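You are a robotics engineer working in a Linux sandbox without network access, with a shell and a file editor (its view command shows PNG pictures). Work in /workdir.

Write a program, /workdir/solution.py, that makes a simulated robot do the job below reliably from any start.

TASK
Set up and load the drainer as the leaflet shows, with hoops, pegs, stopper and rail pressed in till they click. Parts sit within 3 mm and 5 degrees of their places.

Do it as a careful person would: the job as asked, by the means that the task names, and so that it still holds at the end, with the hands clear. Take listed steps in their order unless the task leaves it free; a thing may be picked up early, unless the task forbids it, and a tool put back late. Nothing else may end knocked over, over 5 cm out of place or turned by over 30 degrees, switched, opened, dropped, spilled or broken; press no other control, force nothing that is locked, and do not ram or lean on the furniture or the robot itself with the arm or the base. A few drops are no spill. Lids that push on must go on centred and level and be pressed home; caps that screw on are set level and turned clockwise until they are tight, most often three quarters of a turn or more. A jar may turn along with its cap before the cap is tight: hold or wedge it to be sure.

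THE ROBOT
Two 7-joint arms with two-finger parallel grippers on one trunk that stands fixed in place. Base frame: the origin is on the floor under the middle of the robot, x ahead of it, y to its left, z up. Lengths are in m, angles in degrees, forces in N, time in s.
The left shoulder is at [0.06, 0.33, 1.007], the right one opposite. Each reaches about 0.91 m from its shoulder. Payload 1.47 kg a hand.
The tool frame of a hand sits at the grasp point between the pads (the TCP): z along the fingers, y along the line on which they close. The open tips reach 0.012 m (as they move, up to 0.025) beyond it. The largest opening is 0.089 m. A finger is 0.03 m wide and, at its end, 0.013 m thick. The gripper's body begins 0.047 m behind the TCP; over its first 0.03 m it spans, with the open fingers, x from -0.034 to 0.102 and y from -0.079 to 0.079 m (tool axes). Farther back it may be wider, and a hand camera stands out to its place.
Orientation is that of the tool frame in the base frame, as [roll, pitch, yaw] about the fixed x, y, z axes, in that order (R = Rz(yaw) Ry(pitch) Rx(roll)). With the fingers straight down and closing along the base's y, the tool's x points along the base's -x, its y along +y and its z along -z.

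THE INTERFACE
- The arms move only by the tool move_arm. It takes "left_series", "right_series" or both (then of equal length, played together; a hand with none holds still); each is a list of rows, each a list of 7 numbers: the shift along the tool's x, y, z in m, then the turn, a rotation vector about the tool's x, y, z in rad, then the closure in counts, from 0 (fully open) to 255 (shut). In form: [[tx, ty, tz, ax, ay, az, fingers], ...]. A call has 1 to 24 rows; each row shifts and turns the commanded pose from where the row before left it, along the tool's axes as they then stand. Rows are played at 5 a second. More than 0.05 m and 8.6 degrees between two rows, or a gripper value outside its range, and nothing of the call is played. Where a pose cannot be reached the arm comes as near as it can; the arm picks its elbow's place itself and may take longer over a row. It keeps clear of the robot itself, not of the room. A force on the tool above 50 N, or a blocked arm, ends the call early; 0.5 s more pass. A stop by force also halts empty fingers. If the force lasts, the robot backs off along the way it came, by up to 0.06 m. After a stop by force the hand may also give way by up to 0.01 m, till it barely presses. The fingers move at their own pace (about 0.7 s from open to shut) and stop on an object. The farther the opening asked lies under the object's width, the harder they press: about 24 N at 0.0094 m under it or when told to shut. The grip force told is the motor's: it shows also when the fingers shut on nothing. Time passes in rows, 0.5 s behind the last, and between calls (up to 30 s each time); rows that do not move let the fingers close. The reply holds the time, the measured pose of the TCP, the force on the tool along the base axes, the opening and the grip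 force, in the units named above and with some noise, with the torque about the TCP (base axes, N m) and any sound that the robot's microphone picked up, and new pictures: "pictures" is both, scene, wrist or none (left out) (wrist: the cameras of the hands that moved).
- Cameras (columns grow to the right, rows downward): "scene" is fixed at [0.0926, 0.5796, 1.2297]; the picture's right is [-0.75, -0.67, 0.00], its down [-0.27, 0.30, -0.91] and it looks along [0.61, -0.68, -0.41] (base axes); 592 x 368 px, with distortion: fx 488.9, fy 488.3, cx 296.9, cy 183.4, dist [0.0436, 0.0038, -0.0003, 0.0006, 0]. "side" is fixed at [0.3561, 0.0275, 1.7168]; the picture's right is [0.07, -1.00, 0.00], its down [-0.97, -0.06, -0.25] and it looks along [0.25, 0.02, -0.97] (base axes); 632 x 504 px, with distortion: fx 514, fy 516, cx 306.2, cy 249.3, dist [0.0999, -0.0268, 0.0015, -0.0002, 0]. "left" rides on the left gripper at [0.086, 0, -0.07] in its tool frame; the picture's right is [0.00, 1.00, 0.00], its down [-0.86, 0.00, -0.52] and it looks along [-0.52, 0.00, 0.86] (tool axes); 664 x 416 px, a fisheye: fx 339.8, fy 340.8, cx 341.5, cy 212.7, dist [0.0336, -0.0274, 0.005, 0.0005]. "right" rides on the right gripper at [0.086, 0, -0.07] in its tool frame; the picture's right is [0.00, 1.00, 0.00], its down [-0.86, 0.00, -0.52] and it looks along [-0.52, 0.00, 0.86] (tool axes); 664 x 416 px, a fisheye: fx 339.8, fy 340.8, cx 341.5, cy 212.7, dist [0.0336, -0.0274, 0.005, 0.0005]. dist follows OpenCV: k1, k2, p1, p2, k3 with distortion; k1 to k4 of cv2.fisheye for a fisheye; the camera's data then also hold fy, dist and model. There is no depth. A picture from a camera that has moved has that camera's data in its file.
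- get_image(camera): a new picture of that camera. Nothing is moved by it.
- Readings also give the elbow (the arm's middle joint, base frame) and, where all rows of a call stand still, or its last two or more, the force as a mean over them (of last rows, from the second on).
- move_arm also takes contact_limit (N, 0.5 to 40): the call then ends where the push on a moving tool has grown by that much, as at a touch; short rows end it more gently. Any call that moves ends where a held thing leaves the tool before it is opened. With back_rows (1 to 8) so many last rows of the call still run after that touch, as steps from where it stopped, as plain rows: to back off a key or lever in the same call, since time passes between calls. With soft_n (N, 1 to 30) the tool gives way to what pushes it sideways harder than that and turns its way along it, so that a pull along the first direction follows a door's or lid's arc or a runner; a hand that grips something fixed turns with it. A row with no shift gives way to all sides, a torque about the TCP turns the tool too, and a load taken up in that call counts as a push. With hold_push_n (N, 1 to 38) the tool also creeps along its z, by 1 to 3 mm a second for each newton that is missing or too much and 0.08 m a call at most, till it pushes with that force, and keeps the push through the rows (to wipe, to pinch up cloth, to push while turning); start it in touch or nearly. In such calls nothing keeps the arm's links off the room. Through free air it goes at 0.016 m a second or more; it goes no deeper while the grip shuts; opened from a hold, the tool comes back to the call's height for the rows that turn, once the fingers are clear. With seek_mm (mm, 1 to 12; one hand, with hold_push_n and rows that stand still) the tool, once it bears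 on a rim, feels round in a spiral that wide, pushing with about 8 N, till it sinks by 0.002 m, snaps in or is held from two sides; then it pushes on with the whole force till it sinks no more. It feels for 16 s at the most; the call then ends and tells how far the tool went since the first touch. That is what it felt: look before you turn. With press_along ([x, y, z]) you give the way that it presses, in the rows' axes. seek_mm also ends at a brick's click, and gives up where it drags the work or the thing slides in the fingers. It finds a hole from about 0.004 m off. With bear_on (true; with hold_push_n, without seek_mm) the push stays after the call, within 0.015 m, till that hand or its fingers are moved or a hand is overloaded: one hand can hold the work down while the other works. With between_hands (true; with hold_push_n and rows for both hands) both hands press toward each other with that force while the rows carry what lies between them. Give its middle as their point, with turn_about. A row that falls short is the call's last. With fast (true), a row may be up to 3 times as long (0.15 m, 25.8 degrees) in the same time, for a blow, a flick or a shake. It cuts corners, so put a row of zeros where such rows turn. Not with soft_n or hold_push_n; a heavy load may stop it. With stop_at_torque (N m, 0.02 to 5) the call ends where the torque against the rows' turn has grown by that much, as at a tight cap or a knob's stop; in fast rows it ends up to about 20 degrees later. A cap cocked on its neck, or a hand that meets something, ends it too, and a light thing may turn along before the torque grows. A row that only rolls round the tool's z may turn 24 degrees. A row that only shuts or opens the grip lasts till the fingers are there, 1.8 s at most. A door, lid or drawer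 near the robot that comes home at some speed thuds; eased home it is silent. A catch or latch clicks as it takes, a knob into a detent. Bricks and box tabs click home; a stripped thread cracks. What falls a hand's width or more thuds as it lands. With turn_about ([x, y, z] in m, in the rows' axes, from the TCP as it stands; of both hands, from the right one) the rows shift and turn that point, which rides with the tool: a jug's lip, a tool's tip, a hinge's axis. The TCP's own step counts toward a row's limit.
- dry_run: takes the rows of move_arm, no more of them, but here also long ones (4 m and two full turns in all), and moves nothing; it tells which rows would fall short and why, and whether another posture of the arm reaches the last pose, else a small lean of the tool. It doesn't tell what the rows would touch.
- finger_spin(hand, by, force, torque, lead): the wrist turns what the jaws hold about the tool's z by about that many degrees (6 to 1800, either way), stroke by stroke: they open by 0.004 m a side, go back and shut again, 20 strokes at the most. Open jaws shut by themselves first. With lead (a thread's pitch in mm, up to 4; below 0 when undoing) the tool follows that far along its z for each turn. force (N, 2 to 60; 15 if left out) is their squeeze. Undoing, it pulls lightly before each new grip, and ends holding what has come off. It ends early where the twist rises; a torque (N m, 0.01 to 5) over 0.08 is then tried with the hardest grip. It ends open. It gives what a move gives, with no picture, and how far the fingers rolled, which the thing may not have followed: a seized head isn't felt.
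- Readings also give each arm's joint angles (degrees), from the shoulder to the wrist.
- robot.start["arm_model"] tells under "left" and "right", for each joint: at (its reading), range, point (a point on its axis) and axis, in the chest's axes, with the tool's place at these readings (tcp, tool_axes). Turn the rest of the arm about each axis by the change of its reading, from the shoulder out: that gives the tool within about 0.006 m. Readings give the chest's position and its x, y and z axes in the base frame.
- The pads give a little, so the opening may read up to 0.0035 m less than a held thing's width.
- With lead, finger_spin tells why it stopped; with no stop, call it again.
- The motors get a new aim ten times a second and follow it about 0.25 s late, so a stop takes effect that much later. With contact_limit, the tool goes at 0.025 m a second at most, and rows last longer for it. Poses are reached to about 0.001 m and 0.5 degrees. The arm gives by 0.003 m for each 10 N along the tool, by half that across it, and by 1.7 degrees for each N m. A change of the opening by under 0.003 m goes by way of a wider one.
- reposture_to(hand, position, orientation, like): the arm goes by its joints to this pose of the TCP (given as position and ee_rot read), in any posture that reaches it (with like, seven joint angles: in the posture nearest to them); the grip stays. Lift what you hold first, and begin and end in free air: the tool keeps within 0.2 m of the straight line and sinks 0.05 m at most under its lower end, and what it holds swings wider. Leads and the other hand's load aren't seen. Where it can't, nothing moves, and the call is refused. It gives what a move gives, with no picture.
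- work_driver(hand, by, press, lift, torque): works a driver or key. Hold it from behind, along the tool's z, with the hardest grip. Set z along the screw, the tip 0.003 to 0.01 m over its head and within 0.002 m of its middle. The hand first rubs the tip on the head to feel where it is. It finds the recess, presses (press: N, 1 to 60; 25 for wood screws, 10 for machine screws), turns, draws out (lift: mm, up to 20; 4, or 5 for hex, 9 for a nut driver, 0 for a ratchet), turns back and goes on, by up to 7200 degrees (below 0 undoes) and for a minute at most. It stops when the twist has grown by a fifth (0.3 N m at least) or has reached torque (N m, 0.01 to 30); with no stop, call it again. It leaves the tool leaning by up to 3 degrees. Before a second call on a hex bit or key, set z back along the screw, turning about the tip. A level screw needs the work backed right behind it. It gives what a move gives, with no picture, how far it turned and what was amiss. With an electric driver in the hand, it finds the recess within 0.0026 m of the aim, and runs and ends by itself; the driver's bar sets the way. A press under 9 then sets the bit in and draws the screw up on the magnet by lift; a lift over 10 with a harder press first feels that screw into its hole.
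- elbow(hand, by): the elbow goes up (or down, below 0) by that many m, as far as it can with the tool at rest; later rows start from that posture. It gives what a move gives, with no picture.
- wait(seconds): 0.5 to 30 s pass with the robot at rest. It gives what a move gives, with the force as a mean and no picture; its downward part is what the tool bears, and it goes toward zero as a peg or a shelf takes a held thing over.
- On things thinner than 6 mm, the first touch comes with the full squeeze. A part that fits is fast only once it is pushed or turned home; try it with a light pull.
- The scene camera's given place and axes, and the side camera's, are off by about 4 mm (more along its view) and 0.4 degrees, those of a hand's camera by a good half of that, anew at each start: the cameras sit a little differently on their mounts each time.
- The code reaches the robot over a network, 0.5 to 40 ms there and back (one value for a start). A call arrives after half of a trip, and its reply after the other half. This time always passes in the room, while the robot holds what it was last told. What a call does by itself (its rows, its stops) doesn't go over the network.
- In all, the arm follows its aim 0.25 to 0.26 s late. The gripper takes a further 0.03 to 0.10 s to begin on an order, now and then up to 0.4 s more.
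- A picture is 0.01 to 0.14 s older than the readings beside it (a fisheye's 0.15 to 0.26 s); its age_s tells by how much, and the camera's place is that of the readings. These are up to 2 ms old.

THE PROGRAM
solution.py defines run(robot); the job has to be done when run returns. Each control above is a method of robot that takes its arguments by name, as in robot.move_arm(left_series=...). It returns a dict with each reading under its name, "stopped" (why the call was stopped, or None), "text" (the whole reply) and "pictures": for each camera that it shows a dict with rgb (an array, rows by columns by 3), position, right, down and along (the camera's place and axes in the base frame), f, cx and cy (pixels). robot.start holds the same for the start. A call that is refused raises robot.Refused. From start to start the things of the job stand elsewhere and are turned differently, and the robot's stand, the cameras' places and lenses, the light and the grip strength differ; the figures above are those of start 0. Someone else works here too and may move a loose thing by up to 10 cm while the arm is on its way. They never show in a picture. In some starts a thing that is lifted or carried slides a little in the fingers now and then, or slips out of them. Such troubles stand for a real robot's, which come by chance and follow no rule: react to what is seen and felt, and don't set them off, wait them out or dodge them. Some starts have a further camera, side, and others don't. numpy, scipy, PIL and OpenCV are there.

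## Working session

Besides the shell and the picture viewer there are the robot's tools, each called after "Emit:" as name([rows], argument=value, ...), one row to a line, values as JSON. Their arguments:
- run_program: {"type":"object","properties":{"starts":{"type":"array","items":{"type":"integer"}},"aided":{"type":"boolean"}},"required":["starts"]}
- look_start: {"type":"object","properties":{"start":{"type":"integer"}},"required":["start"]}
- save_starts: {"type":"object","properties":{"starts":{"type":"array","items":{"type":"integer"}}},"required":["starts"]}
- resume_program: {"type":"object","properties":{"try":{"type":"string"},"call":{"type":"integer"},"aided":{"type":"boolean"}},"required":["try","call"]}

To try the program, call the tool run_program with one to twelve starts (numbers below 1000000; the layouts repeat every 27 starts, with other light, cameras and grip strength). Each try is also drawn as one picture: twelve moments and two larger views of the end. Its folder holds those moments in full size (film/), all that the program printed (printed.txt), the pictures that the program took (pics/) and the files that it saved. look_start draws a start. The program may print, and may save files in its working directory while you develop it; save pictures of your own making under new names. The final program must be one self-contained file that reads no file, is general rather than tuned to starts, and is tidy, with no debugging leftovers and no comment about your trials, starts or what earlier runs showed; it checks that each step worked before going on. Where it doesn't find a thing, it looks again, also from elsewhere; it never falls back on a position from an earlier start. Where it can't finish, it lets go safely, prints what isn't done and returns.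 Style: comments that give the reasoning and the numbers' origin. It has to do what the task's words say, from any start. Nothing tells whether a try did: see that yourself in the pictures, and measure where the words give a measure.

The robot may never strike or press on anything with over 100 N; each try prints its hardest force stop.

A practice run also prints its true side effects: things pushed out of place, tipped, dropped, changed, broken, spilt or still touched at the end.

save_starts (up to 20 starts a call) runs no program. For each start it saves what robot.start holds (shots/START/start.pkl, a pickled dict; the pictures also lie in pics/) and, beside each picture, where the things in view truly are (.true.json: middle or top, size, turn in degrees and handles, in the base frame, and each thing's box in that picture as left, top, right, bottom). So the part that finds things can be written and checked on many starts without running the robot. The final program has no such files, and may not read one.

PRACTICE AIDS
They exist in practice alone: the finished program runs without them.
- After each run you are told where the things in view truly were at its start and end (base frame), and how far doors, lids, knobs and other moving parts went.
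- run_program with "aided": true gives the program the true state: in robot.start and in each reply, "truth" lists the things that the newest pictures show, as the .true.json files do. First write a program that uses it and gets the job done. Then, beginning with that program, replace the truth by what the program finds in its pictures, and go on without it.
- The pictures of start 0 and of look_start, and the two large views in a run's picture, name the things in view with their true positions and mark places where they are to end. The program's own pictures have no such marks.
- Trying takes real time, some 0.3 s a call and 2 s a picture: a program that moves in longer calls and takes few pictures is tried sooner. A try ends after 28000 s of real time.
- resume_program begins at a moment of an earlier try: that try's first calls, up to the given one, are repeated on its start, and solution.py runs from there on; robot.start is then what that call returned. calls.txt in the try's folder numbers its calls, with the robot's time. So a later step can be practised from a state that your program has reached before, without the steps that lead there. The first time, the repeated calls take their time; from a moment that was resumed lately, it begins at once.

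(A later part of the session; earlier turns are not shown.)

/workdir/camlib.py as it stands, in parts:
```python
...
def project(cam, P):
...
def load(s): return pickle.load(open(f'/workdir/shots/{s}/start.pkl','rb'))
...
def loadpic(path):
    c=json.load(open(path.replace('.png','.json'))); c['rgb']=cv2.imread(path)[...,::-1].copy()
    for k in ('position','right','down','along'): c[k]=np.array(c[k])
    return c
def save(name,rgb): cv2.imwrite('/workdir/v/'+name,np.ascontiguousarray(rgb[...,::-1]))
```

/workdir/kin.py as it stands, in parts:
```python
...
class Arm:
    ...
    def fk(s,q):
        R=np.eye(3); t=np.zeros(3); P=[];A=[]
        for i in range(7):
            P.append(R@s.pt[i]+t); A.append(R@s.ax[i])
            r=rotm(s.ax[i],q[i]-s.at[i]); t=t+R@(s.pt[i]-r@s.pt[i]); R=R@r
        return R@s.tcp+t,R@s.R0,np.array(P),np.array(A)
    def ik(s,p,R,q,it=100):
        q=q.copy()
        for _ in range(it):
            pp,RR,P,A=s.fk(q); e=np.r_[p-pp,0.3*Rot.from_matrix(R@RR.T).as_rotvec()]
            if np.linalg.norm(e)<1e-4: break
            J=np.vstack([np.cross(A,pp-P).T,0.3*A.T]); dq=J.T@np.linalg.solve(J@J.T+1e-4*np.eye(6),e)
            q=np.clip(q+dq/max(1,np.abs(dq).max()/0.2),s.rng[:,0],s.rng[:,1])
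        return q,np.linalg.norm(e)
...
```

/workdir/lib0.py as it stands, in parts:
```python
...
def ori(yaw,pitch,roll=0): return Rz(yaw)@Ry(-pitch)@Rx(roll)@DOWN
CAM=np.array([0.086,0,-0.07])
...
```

View /workdir/v/a.png

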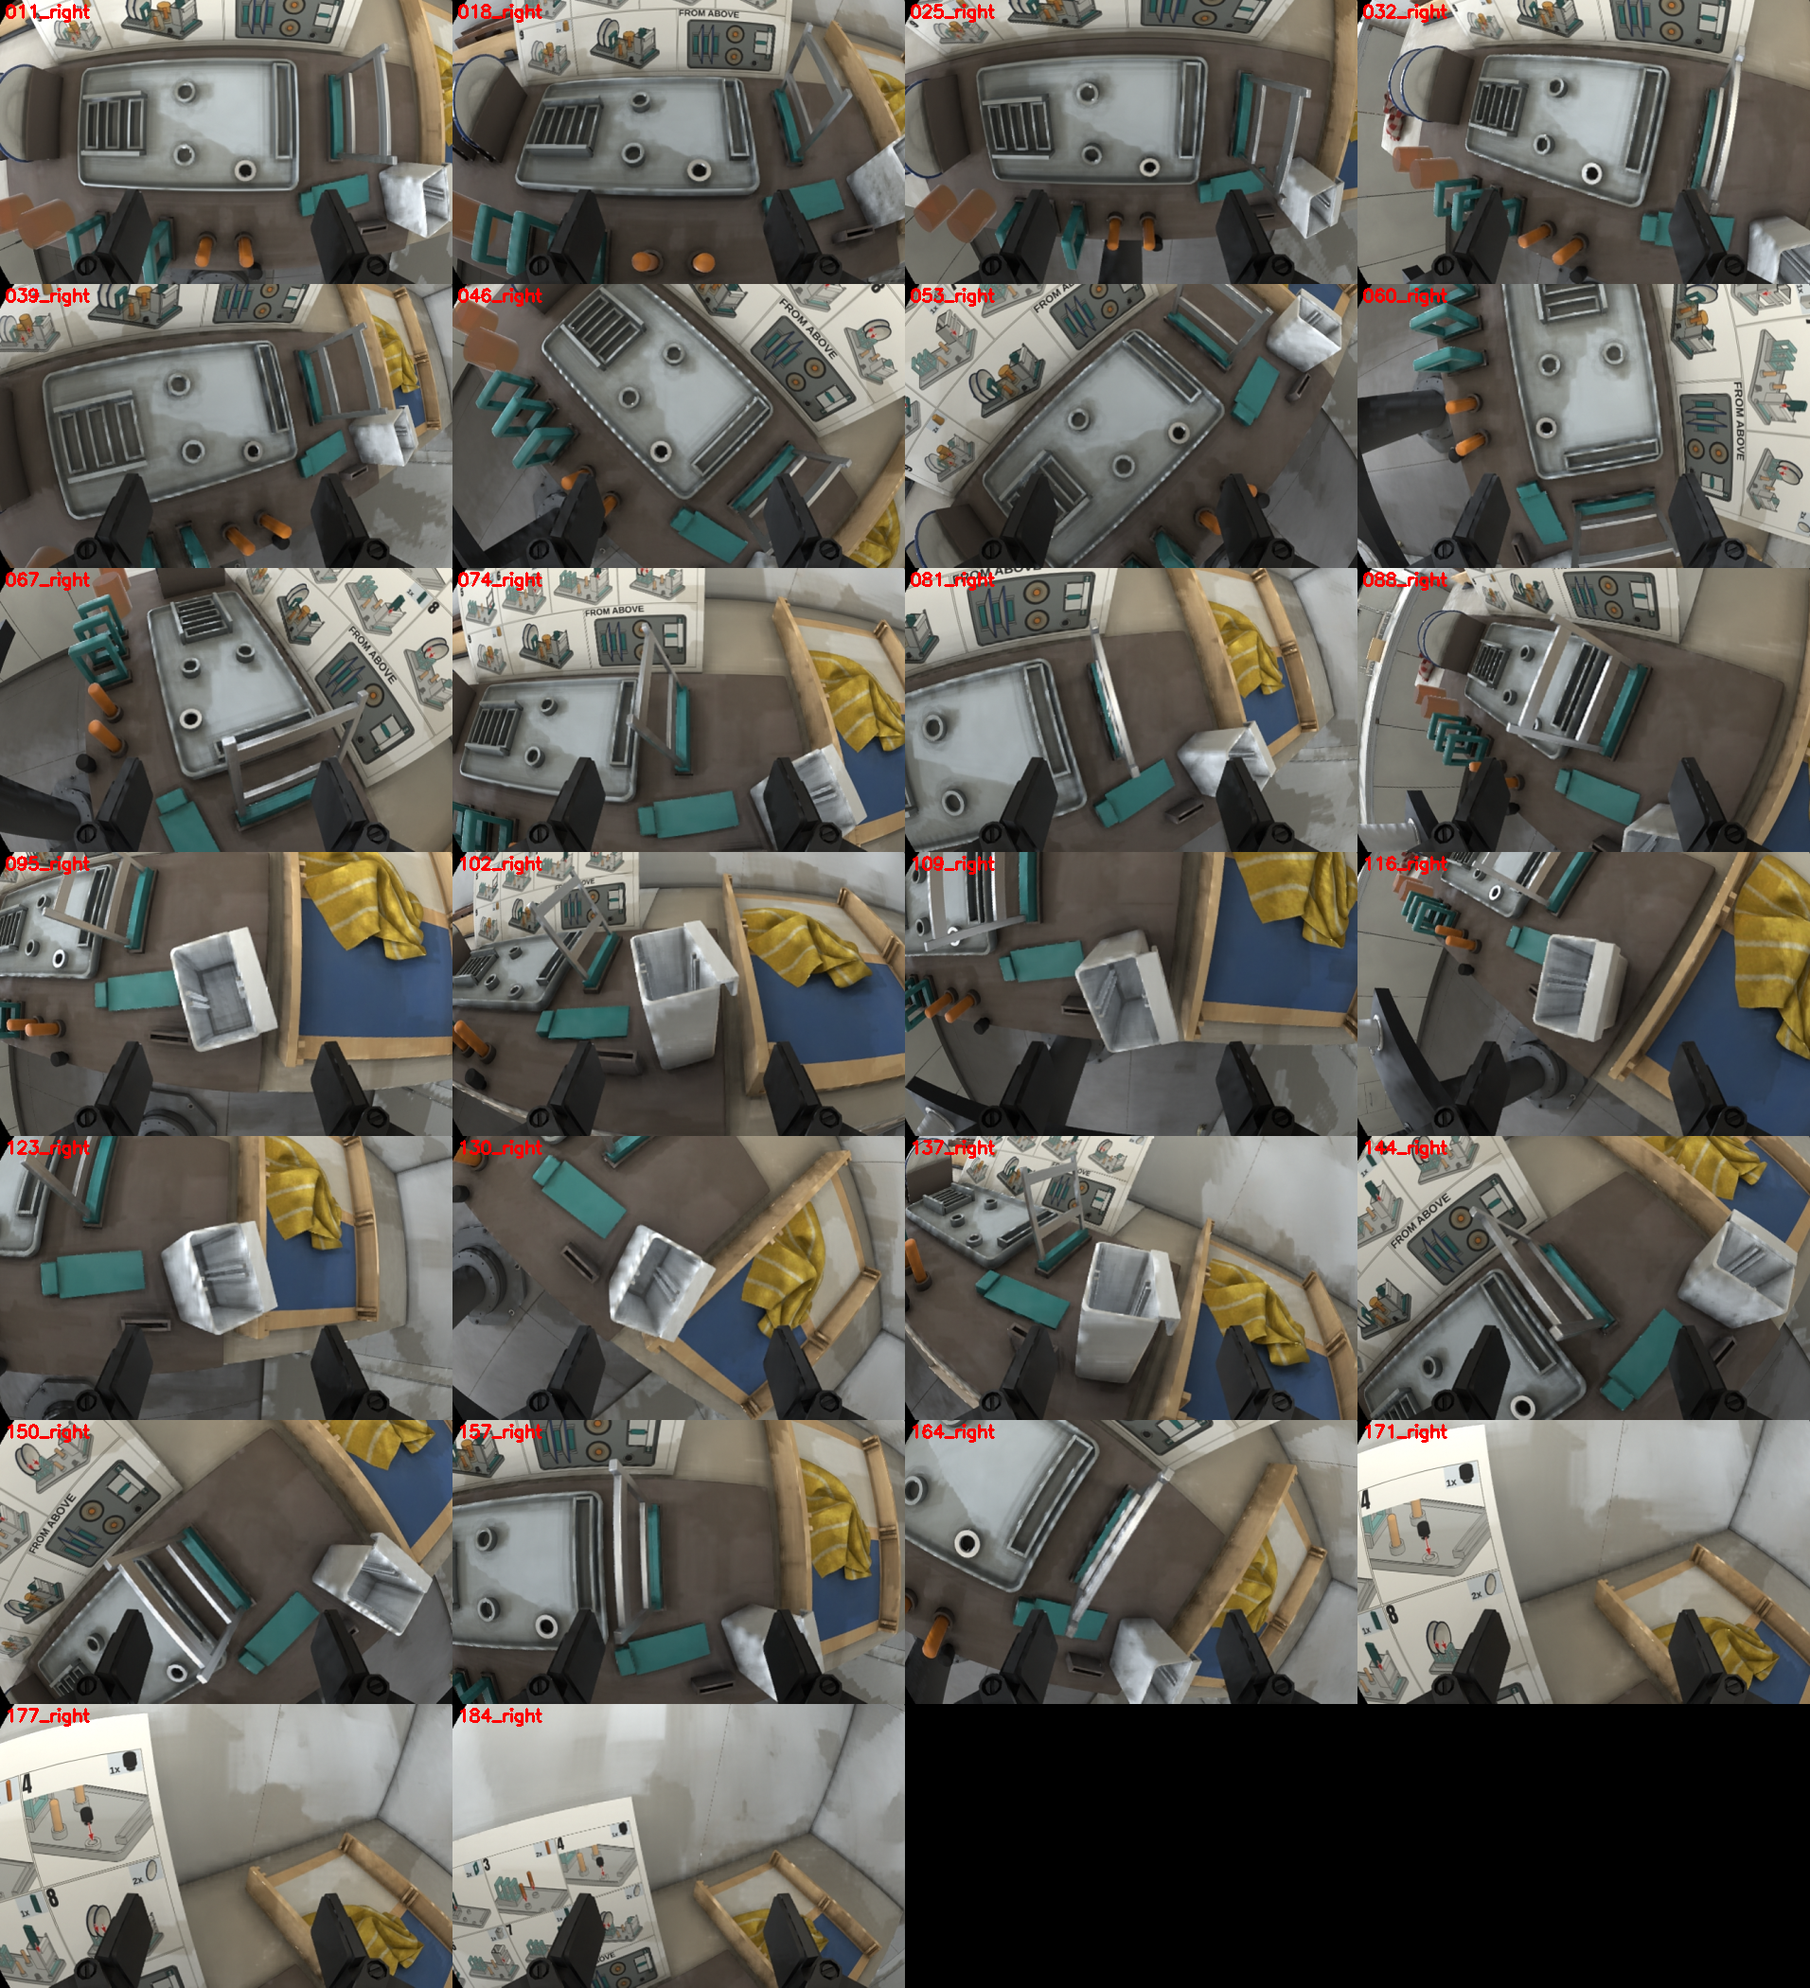

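View /workdir/v/b.png

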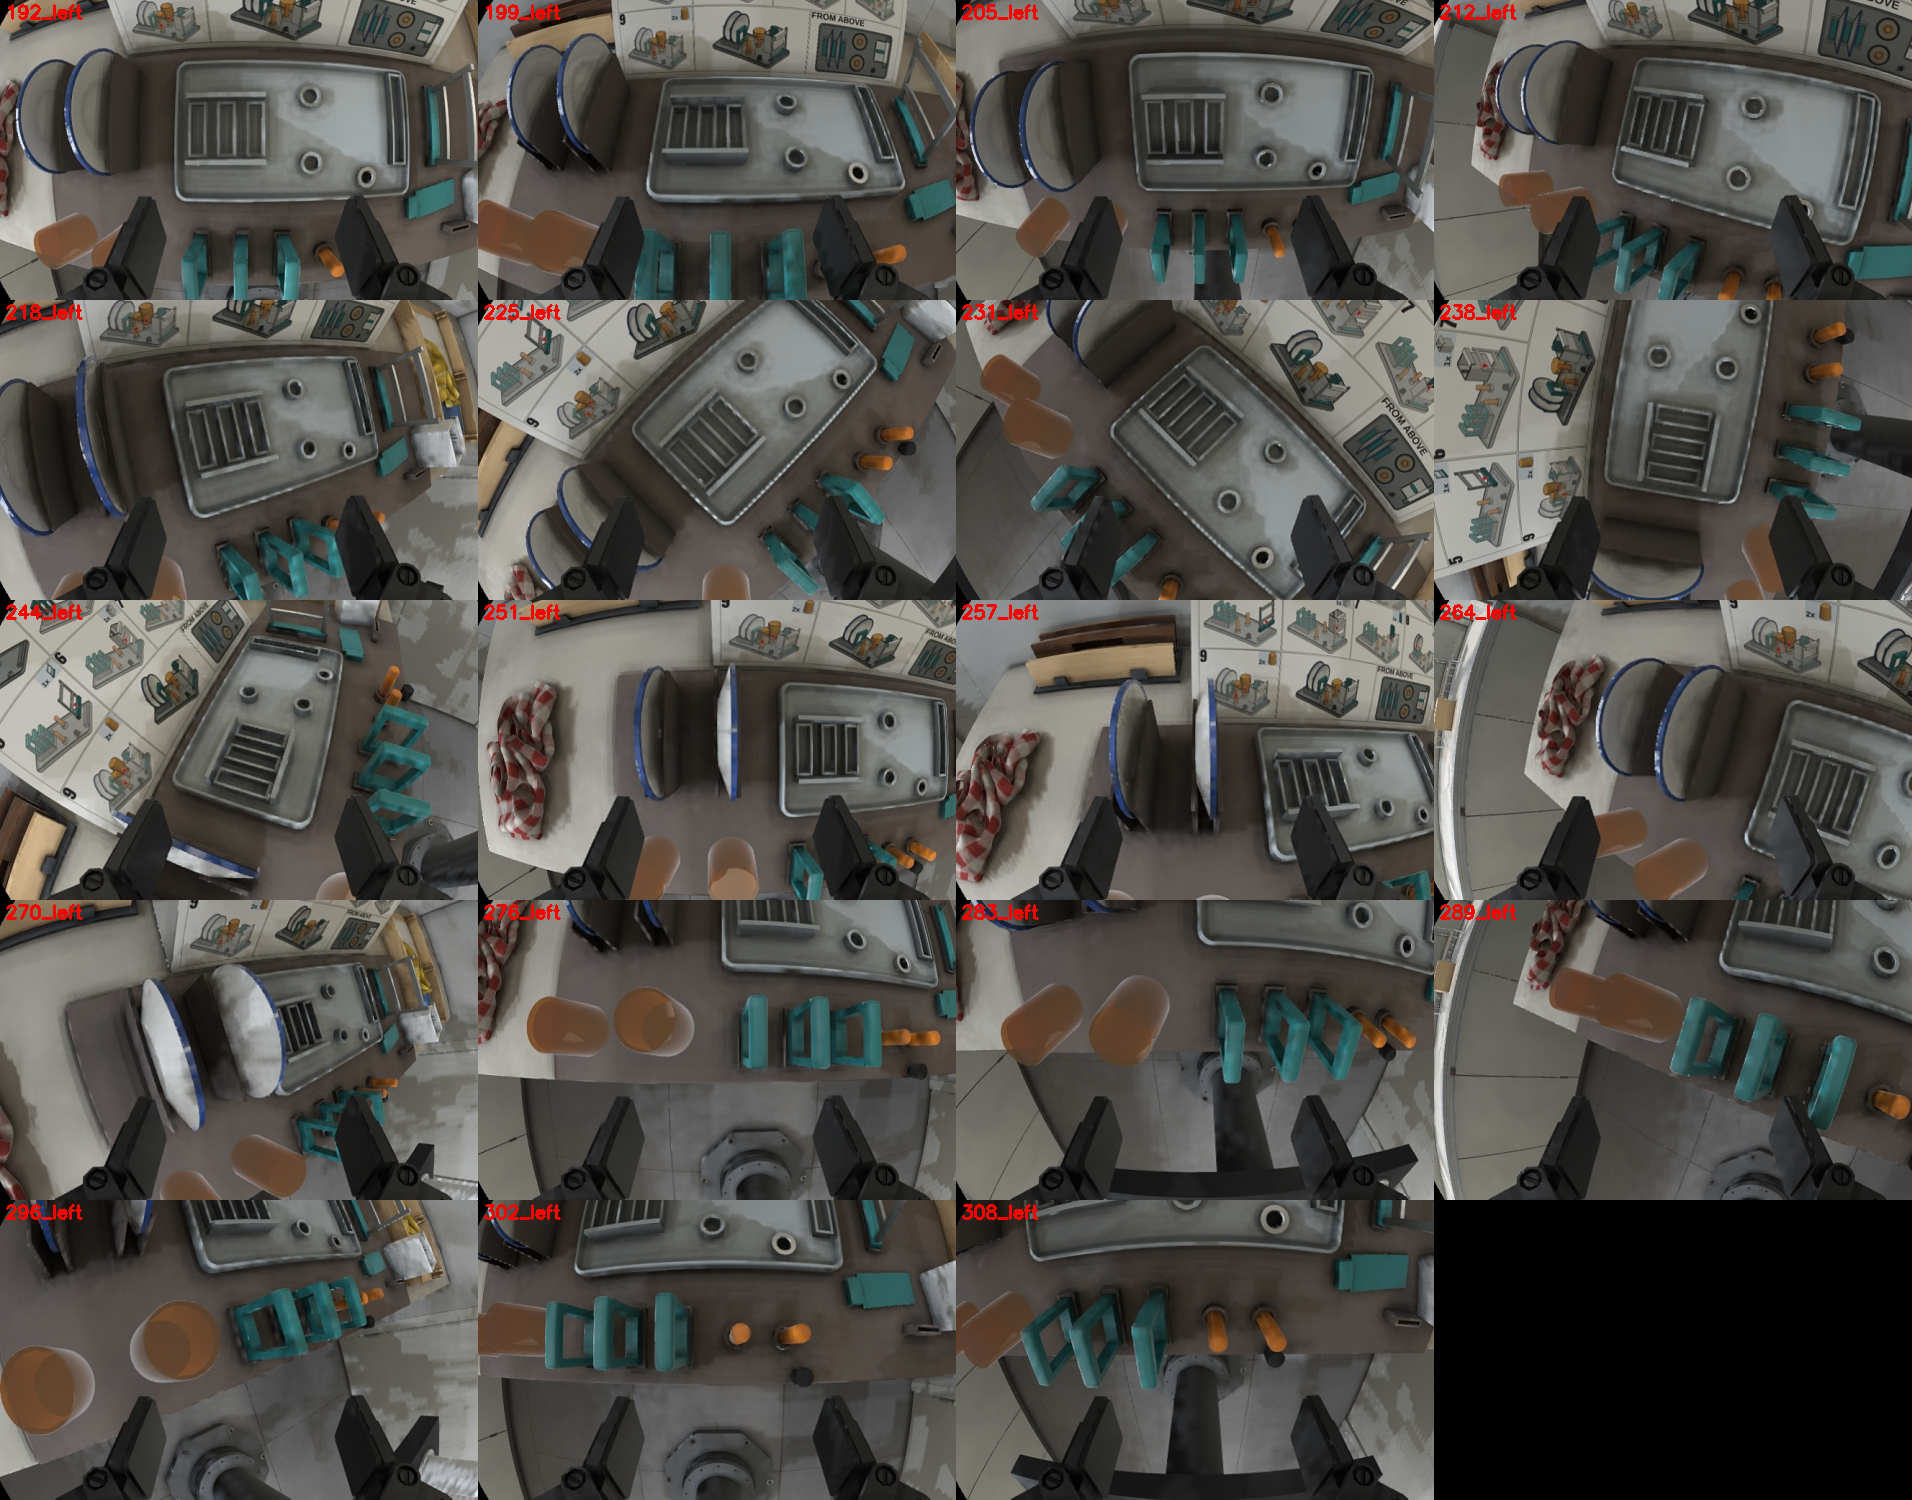

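```bash
cd /workdir; cat >> camlib.py <<'E'
from scipy.spatial.transform import Rotation as Rot
def rays(cam,uv):
    uv=np.asarray(uv,float); a=(uv[...,0]-cam['cx'])/cam['f']; b=(uv[...,1]-cam['cy'])/cam['fy']; k=cam['dist']
    td=np.hypot(a,b)+1e-12; th=td.copy()
    for _ in range(8):
        t2=th*th; th=td/(1+t2*(k[0]+t2*(k[1]+t2*(k[2]+t2*k[3]))))
    s=np.sin(th)/td
    return (a*s)[...,None]*cam['right']+(b*s)[...,None]*cam['down']+np.cos(th)[...,None]*cam['along']
def fixcam(cam,m):
    c=dict(cam); A=np.stack([cam['right'],cam['down'],cam['along']],1); U,_,V=np.linalg.svd(A); A=U@V
    c['position']=cam['position']+A@m[:3]; B=A@Rot.from_rotvec(m[3:6]).as_matrix()
    c['right'],c['down'],c['along']=B.T; return c
def tri(cams,uvs):
    A=np.zeros((3,3)); b=np.zeros(3)
    for c,uv in zip(cams,uvs):
        d=rays(c,np.array(uv,float)); M=np.eye(3)-np.outer(d,d); A+=M; b+=M@c['position']
    return np.linalg.solve(A,b)
E
cat > ba.py <<'E'
import sys
from camlib import *
from scipy.optimize import least_squares
def calib(files,verbose=True):
    cams=[loadpic(f) for f in files]
    sift=cv2.SIFT_create(contrastThreshold=0.02); F=[]
    for c in cams:
        g=cv2.cvtColor(c['rgb'],cv2.COLOR_RGB2GRAY); g=cv2.resize(g,None,fx=2,fy=2,interpolation=cv2.INTER_CUBIC)
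        k,d=sift.detectAndCompute(g,None); F.append(((np.array([x.pt for x in k])+0.5-0.25)/2-0.5,d))
    M=[]; bf=cv2.BFMatcher()
    for i in range(len(cams)):
        for j in range(i):
            m=[a for a,b in bf.knnMatch(F[i][1],F[j][1],2) if a.distance<0.65*b.distance]
            if len(m)<8: continue
            a=F[i][0][[x.queryIdx for x in m]]; b=F[j][0][[x.trainIdx for x in m]]
            k=np.linalg.norm(a-b,axis=1)>3; M.append((i,j,a[k],b[k]))
    def res(m,per=None):
        C=[fixcam(c,m+(0 if per is None else per[i])) for i,c in enumerate(cams)]; o=[]
        for i,j,a,b in M:
            ra=rays(C[i],a); rb=rays(C[j],b); t=C[j]['position']-C[i]['position']
            n=np.cross(t,ra); n/=np.linalg.norm(n,axis=1)[:,None]; o.append((n*rb).sum(1)*340)
        return np.concatenate(o)
    r=least_squares(res,np.zeros(6),loss='cauchy',f_scale=1.0,x_scale=[1e-3]*6)
    r=least_squares(res,r.x,loss='cauchy',f_scale=0.3,x_scale=[1e-3]*6)
    e=res(r.x); e0=res(np.zeros(6))
    if verbose: print('n',len(e),'med before',np.median(abs(e0)),'after',np.median(abs(e)),'mount mm',(r.x[:3]*1000).round(2),'deg',np.degrees(r.x[3:]).round(3))
    return r.x
if __name__=='__main__':
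    out={}
    for run in ('005_start21','004_start0'):
      for h in ('right','left'):
        fs=sorted(glob.glob(f'runs/{run}/pics/*_{h}.png'))[1:]
        out[run,h]=calib(fs)
        if run[:3]=='005': calib(fs[::2]); calib(fs[1::2])
    pickle.dump(out,open('mounts.pkl','wb'))
E
time python3 ba.py
```

```text
n 22720 med before 3.21789394766184 after 0.6398436144765032 mount mm [ 0.71 -2.59 -0.83] deg [ 0.198  0.136 -0.018]
n 4502 med before 6.409592486150593 after 1.772097299319367 mount mm [ 0.82 -2.56 -0.89] deg [ 0.215  0.117 -0.023]
n 5746 med before 3.1830372285558033 after 0.4832717324995539 mount mm [ 0.94 -2.65 -0.57] deg [ 0.185  0.131 -0.006]
n 10529 med before 2.537715503543445 after 0.8599749890831132 mount mm [-2.43 -1.34  0.04] deg [-0.283  0.059  0.218]
n 2575 med before 3.0460263021362746 after 1.5018082106470085 mount mm [-2.6  -1.44 -0.24] deg [-0.302  0.067  0.134]
n 2076 med before 2.554782973468729 after 0.7429284423200055 mount mm [-2.72 -1.22  0.01] deg [-0.219  0.101  0.268]
n 5706 med before 2.1948180301847793 after 1.8895703132393995 mount mm [-106.39   -3.94   -0.66] deg [-0.014 -0.076  0.478]
n 640 med before 3.629412430047336 after 0.8506863374728069 mount mm [ -1982.31 -13421.15 -30137.97] deg [-3.06   1.555  4.209]
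real	2m51.218s
user	4m55.118s
sys	0m3.171s
```

```bash
cd /workdir; cat > meas.py <<'E'
from camlib import *
MT=pickle.load(open('mounts.pkl','rb'))
def cam21(n):
    f=glob.glob(f'runs/005_start21/pics/{n:03d}_*.png')[0]; h=f[:-4].split('_')[-1]
    return fixcam(loadpic(f),MT['005_start21',h])
def plane(cam,o,ex,ey,xr,yr,res):
    xs=np.arange(xr[0],xr[1],res); ys=np.arange(yr[1],yr[0],-res); X,Y=np.meshgrid(xs,ys)
    P=np.array(o)+X[...,None]*np.array(ex)+Y[...,None]*np.array(ey)
    uv=project(cam,P).astype(np.float32)
    return cv2.remap(cam['rgb'],uv[...,0],uv[...,1],cv2.INTER_CUBIC).astype(np.float32)
def grid(im,xr,yr,res,step=0.01):
    im=np.clip(im,0,255).astype(np.uint8).copy()
    for x in np.arange(np.ceil(xr[0]/step)*step,xr[1],step):
        for y in np.arange(np.ceil(yr[0]/step)*step,yr[1],step):
            cv2.circle(im,(int(round((x-xr[0])/res)),int(round((yr[1]-y)/res))),1,(255,0,0),-1)
        cv2.putText(im,'%d'%round(x*1000),(int((x-xr[0])/res)-10,12),0,0.4,(255,255,0),1)
    for y in np.arange(np.ceil(yr[0]/step)*step,yr[1],step):
        cv2.putText(im,'%d'%round(y*1000),(0,int((yr[1]-y)/res)+4),0,0.4,(255,255,0),1)
    return im
E
python3 -c "
from meas import *
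C=[cam21(n) for n in (11,18,25,32,39,46,53,60,192,199,205,218,225,231,238)]
xr=(-0.145,0.145); yr=(-0.085,0.085); res=0.0002
# sharpest height per feature
feats={'rimN':((-0.05,0.05),(0.068,0.08)),'rimS':((-0.05,0.05),(-0.08,-0.068)),'sockN':((-0.005,0.025),(0.02,0.05)),'sockS':((-0.005,0.025),(-0.05,-0.02)),'drain':((0.06,0.09),(-0.07,-0.04)),'railslot':((0.11,0.128),(-0.03,0.06)),'slots':((-0.11,-0.05),(-0.02,0.02)),'barN':((-0.11,-0.05),(0.028,0.04))}
for k,(a,b) in feats.items():
    sc=[]; Z=np.arange(0.750,0.79,0.0005)
    for z in Z:
        I=np.array([plane(c,[0.701,-0.005,z],[0,-1,0],[1,0,0],a,b,0.0004).mean(2) for c in C]); I-=I.mean((1,2),keepdims=True); I/=I.std((1,2),keepdims=True)
        m=I.mean(0); sc.append((np.gradient(m)[0]**2+np.gradient(m)[1]**2).mean())
    print(k,Z[np.argmax(sc)].round(4))
T=[]
for z in (0.771,0.782):
    I=np.median([plane(c,[0.701,-0.005,z],[0,-1,0],[1,0,0],xr,yr,res) for c in C],0); T.append(grid(I*1.3,xr,yr,res))
save('a.png',np.vstack(T))
"
```

```text
rimN 0.7885
rimS 0.769
sockN 0.7715
sockS 0.772
drain 0.768
railslot 0.75
slots 0.773
barN 0.7815<string>:10: RuntimeWarning: invalid value encountered in divide
```

View /workdir/v/a.png

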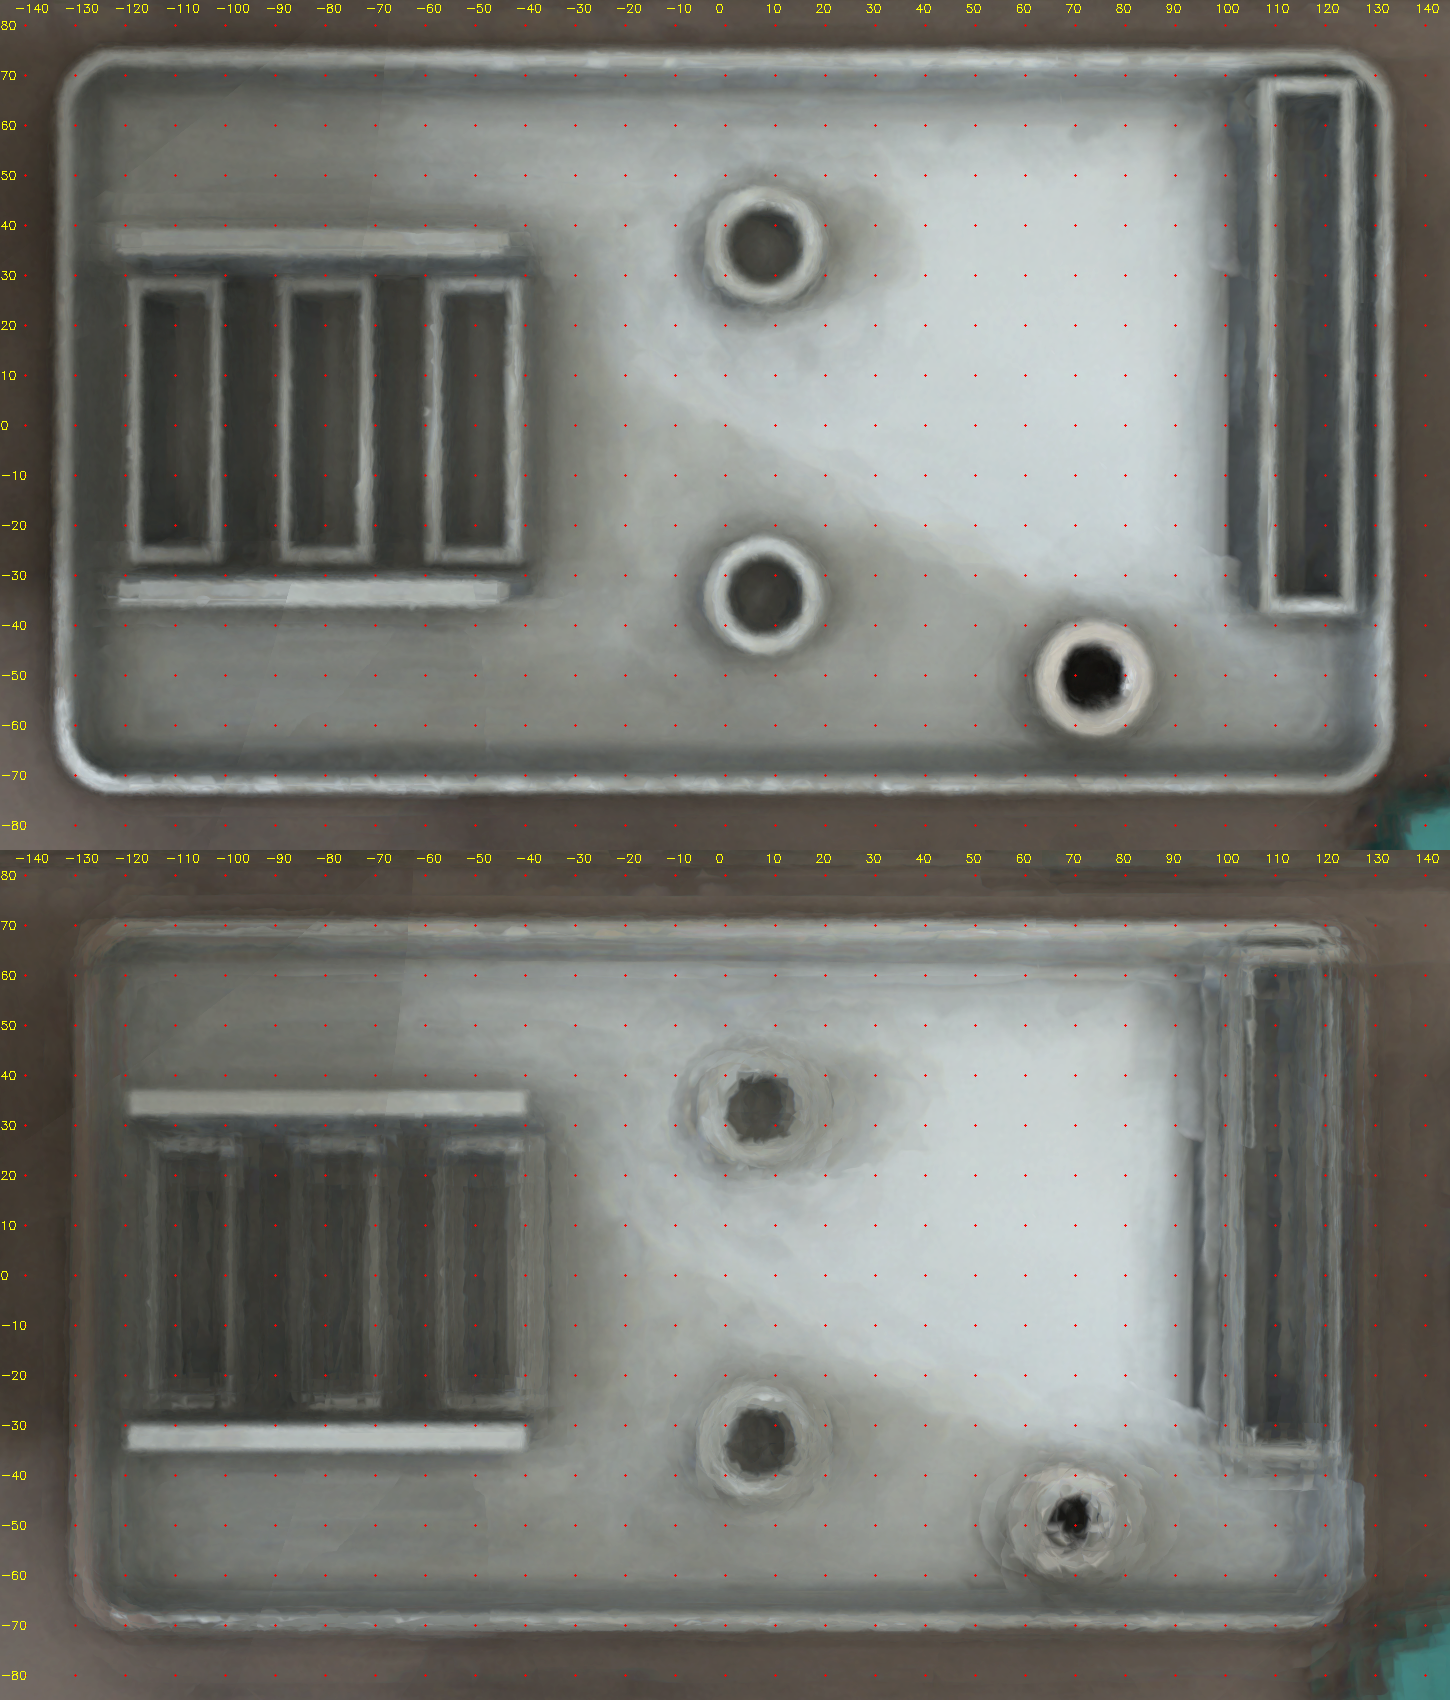

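```bash
cd /workdir; python3 -c "
from meas import *
def sweep(C,o,ex,ey,n,xr,yr,ds):
    sc=[]
    for d in ds:
        I=np.array([plane(c,np.array(o)+d*np.array(n),ex,ey,xr,yr,0.0004).mean(2) for c in C]); I-=I.mean((1,2),keepdims=True); I/=I.std((1,2),keepdims=True)+1e-6
        m=I.mean(0); sc.append((np.gradient(m)[0]**2+np.gradient(m)[1]**2).mean())
    return ds[np.argmax(sc)].round(4)
res=0.0002; T=[]
# rail (before it was touched): plane y=-0.19
xr=(-0.06,0.06); yr=(-0.005,0.13)
for n,dy in ((39,0.003),(11,0.003),(18,0.003)):
    T.append(grid(plane(cam21(n),[0.7115,-0.19+dy,0.752],[1,0,0],[0,0,1],xr,yr,res)*1.3,xr,yr,res))
A=np.hstack(T); T=[]
a=np.radians(-70); ex=np.array([np.cos(a),np.sin(a),0]); ey=np.array([-np.sin(a),np.cos(a),0]); o=np.array([0.615,-0.298,0.752])
C=[cam21(n) for n in (95,102,109,116,123,130,137)]
print('cup top',sweep(C,o,ex,ey,[0,0,1],(-0.035,0.035),(-0.045,0.045),np.arange(0.075,0.095,0.0005)))
xr=(-0.06,0.06); yr=(-0.0675,0.0675)
T.append(grid(np.median([plane(c,o+[0,0,0.086],ex,ey,xr,yr,res) for c in C],0),xr,yr,res))
yr=(-0.02,0.115)
for n in (102,137):
    T.append(grid(plane(cam21(n),o-0.037*ey,ex,[0,0,1],xr,yr,res)*1.3,xr,yr,res))
save('a.png',np.vstack([A,np.hstack([t[:675] for t in T])]))
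"
```

```text
cup top 0.0825
```

View /workdir/v/a.png

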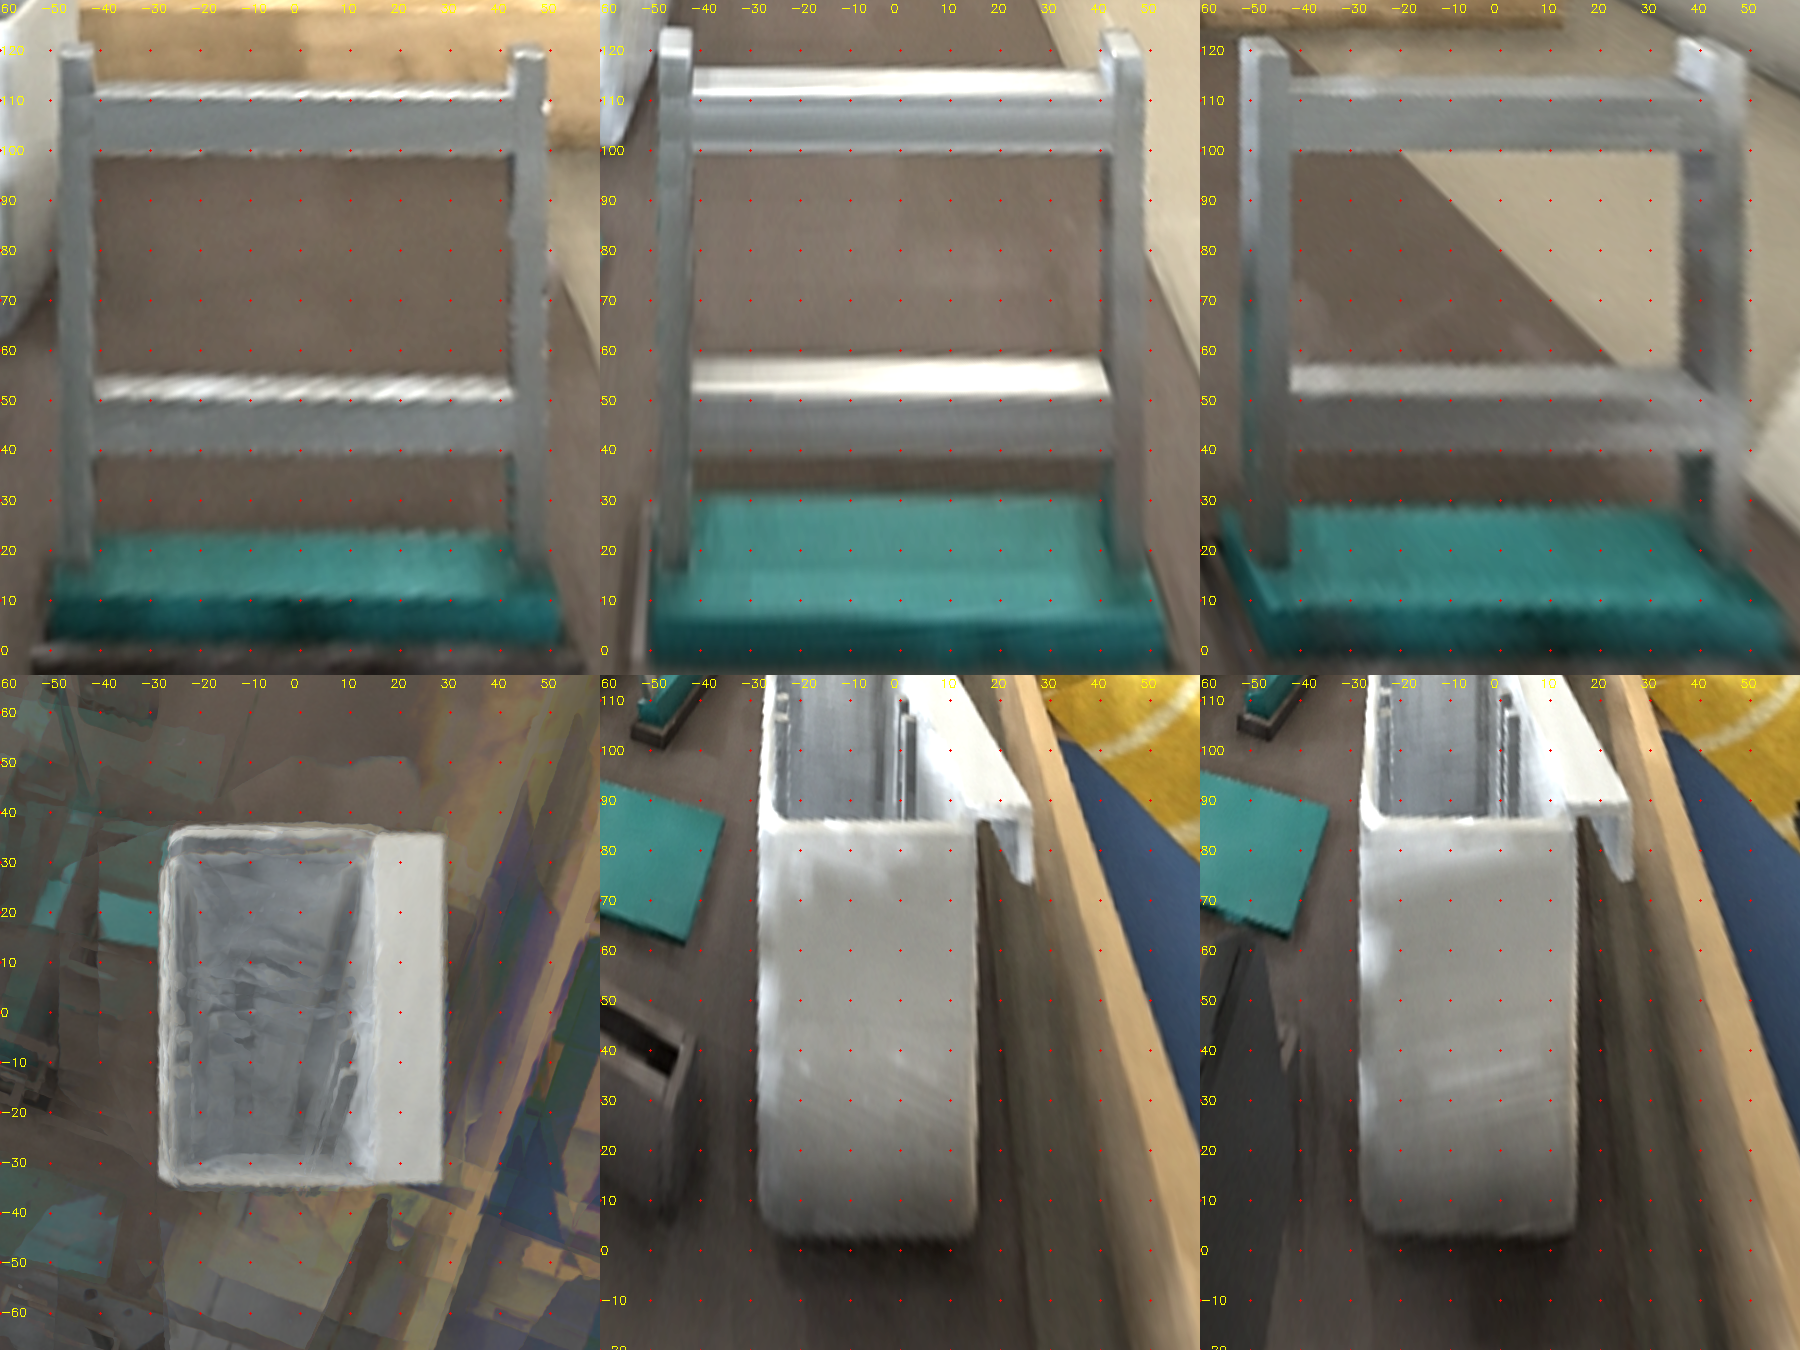

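```bash
cd /workdir; cat > /tmp/t.py <<'E'
import sys; sys.path.insert(0,'/workdir')
from kin import *
from lib0 import ori,CAM
import re
d=load(21)
L=[l for l in open('runs/005_start21/printed.txt') if ' go ' in l]
def parse(l): 
    p=np.array([float(x) for x in re.search(r'go \[(.*?)\]',l).group(1).split()]); q=np.radians(eval(re.search(r' q (\[.*?\])',l).group(1))); return p,q
for hand,ls,O in (('right',L[1:10],[(0,31,0),(0,60,0),(0,10,0),(0,31,25),(0,31,-25),(45,31,0),(-45,40,0),(80,20,0),(70,60,0)]),('left',L[28:],[(0,31,0),(0,60,0),(0,10,0),(0,31,25),(0,31,-25),(-45,31,0),(45,40,0),(-80,20,0),(-70,60,0),(0,31,0),(0,65,0),(0,31,35),(0,31,-35),(0,31,0),(0,0,0),(0,31,35),(0,31,-35),(0,31,0),(0,0,0)])):
    a=Arm(d,hand)
    for i in range(1,len(O)):
        p0,q0=parse(ls[i-1]); p1,q1=parse(ls[i]); R0=ori(*O[i-1]); R1=ori(*O[i]); hi=max(p0[2],p1[2],0.93)
        q=q0; W=[(p0,R0),([p0[0],p0[1],hi],R0),([p1[0],p1[1],hi],R1),(p1,R1)]
        for (pa,Ra),(pb,Rb) in zip(W,W[1:]):
            rv=Rot.from_matrix(Ra.T@Rb).as_rotvec()
            for t in np.linspace(0,1,20): q,e=a.ik(np.array(pa)*(1-t)+np.array(pb)*t,Ra@Rot.from_rotvec(rv*t).as_matrix(),q)
        print(hand,O[i],np.degrees(q1).round(0),np.degrees(q-q1).round(0),'fk err',((a.fk(q1)[0]-p1)*1000).round(1))
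E
python3 /tmp/t.py
```

```text
right (0, 60, 0) [  31.   17.    3.  127. -121.   34.  144.] [-1. -0.  1.  0.  0.  0. -0.] fk err [ 1.2 -0.1  0.3]
right (0, 10, 0) [ 12.  40.  18.  71. -18.  62.  32.] [-0. -0.  0.  0. -0.  0.  0.] fk err [0.7 0.4 0.3]
right (0, 31, 25) [-27.  24.  47. 123.  16.   6. -11.] [-0.  0. -0.  0. -1. -0.  1.] fk err [-0.2  0.6  0.9]
right (0, 31, -25) [ 44.  40.  -4.  78. -41.  63.  67.] [-1.  0.  1. -0. -1.  0.  0.] fk err [0.1 0.5 0.5]
right (45, 31, 0) [-14.  23.  34. 112.   6.  21. -35.] [-1.  0.  1.  0. -1. -0.  0.] fk err [ 0.1 -0.1  0.9]
right (-45, 40, 0) [ 53.  41. -17.  79. -33.  62. 101.] [ 0.  0. -1. -0.  0. -0. -0.] fk err [ 0.2 -1.5 -0.8]
right (80, 20, 0) [ -7.  40.  32.  77.  -3.  58. -63.] [ 0.  0. -0. -0.  0.  0.  0.] fk err [-0.4 -1.3 -0.2]
right (70, 60, 0) [ -52.   51.   62.  112.   36.   26. -110.] [ 2. -2. -2. -0.  4.  1. -2.] fk err [-0.1 -0.8  0. ]
left (0, 60, 0) [  14.   18.   22.  127. -120.   40.  139.] [-1.  0.  1. -0. -0.  0. -0.] fk err [-1.1  0.2 -0.5]
left (0, 10, 0) [  4.  44.  34.  68. -31.  66.  39.] [ 0. -0. -1.  0.  1. -0. -0.] fk err [-0.2 -0.3  1.1]
left (0, 31, 25) [ 29.  44.  19.  73. -56.  72.  72.] [-1.  0.  1.  1. -1.  0.  1.] fk err [ 1.5 -1.1  2.7]
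left (0, 31, -25) [-35.  30.  53. 121. -19.   6.  18.] [-0.  0.  0.  0.  0. -0. -1.] fk err [ 1.7 -0.4  2.2]
left (-45, 31, 0) [-34.  35.  58. 110. -31.  25.  -8.] [-0.  0.  0.  0. -1. -0.  1.] fk err [ 0.5 -0.2  0.4]
left (45, 40, 0) [ 30.  43.  18.  74. -55.  74. 110.] [ 1. -0. -1.  0.  1. -1. -0.] fk err [1.  1.4 1. ]
left (-80, 20, 0) [-21.  52.  58.  75. -28.  62. -49.] [-0.  1.  1. -0. -1.  0.  1.] fk err [0.3 0.9 1.4]
left (-70, 60, 0) [-62.  73.  76. 115. -21.  20. -70.] [ 1.  0. -2. -1.  2.  1.  0.] fk err [ 5.  -0.5 20.4]
left (0, 31, 0) [  7.  15.   6. 118. -25.  19.  34.] [ 0. -0. -0.  0. -0. -0.  1.] fk err [ 0.8 -0.3  0.1]
left (0, 65, 0) [  27.   14.  -10.  130. -150.   30.  163.] [ 0.  0. -0.  0.  0.  0.  0.] fk err [ 0.5 -0.2  0.8]
left (0, 31, 35) [ 35.  34.  -5.  89. -49.  63.  67.] [ 0.  0. -1. -0.  0.  0. -0.] fk err [ 0.  -1.3  2.5]
left (0, 31, -35) [-45.  28.  50. 115.  41.  25. -48.] [-1.  0.  1.  0. -1. -0.  1.] fk err [ 0.7 -0.4 -0.4]
left (0, 31, 0) [-61. -12.  87. 144. -16.   9.  44.] [ 0. -1.  0.  0.  4. -1. -3.] fk err [0.3 0.5 0. ]
left (0, 0, 0) [-26.  29.  57. 105. -27.  61.  40.] [-1. -0.  1.  0. -0.  0.  0.] fk err [ 1.5 -0.4 -1.4]
left (0, 31, 35) [ 10.  32.  44. 107. -66.  82.  93.] [-0.  0.  0. -0. -0.  0.  0.] fk err [-0.7  1.9 -0.6]
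left (0, 31, -35) [ 24.   1. -13. 142.  90.  29. -78.] [-4. -0.  5.  0.  1. -1. -0.] fk err [0.9 1.5 0.1]
left (0, 31, 0) [ 24.  16.  19. 120. -54.  31.  86.] [-1.  0.  1.  0. -0. -0.  0.] fk err [ 1.3 -0.2  1.5]
left (0, 0, 0) [ 16.  34.  25.  85. -15.  64.  44.] [-1. -0.  1.  0. -1. -0.  1.] fk err [ 0.3 -0.7  0.9]
```

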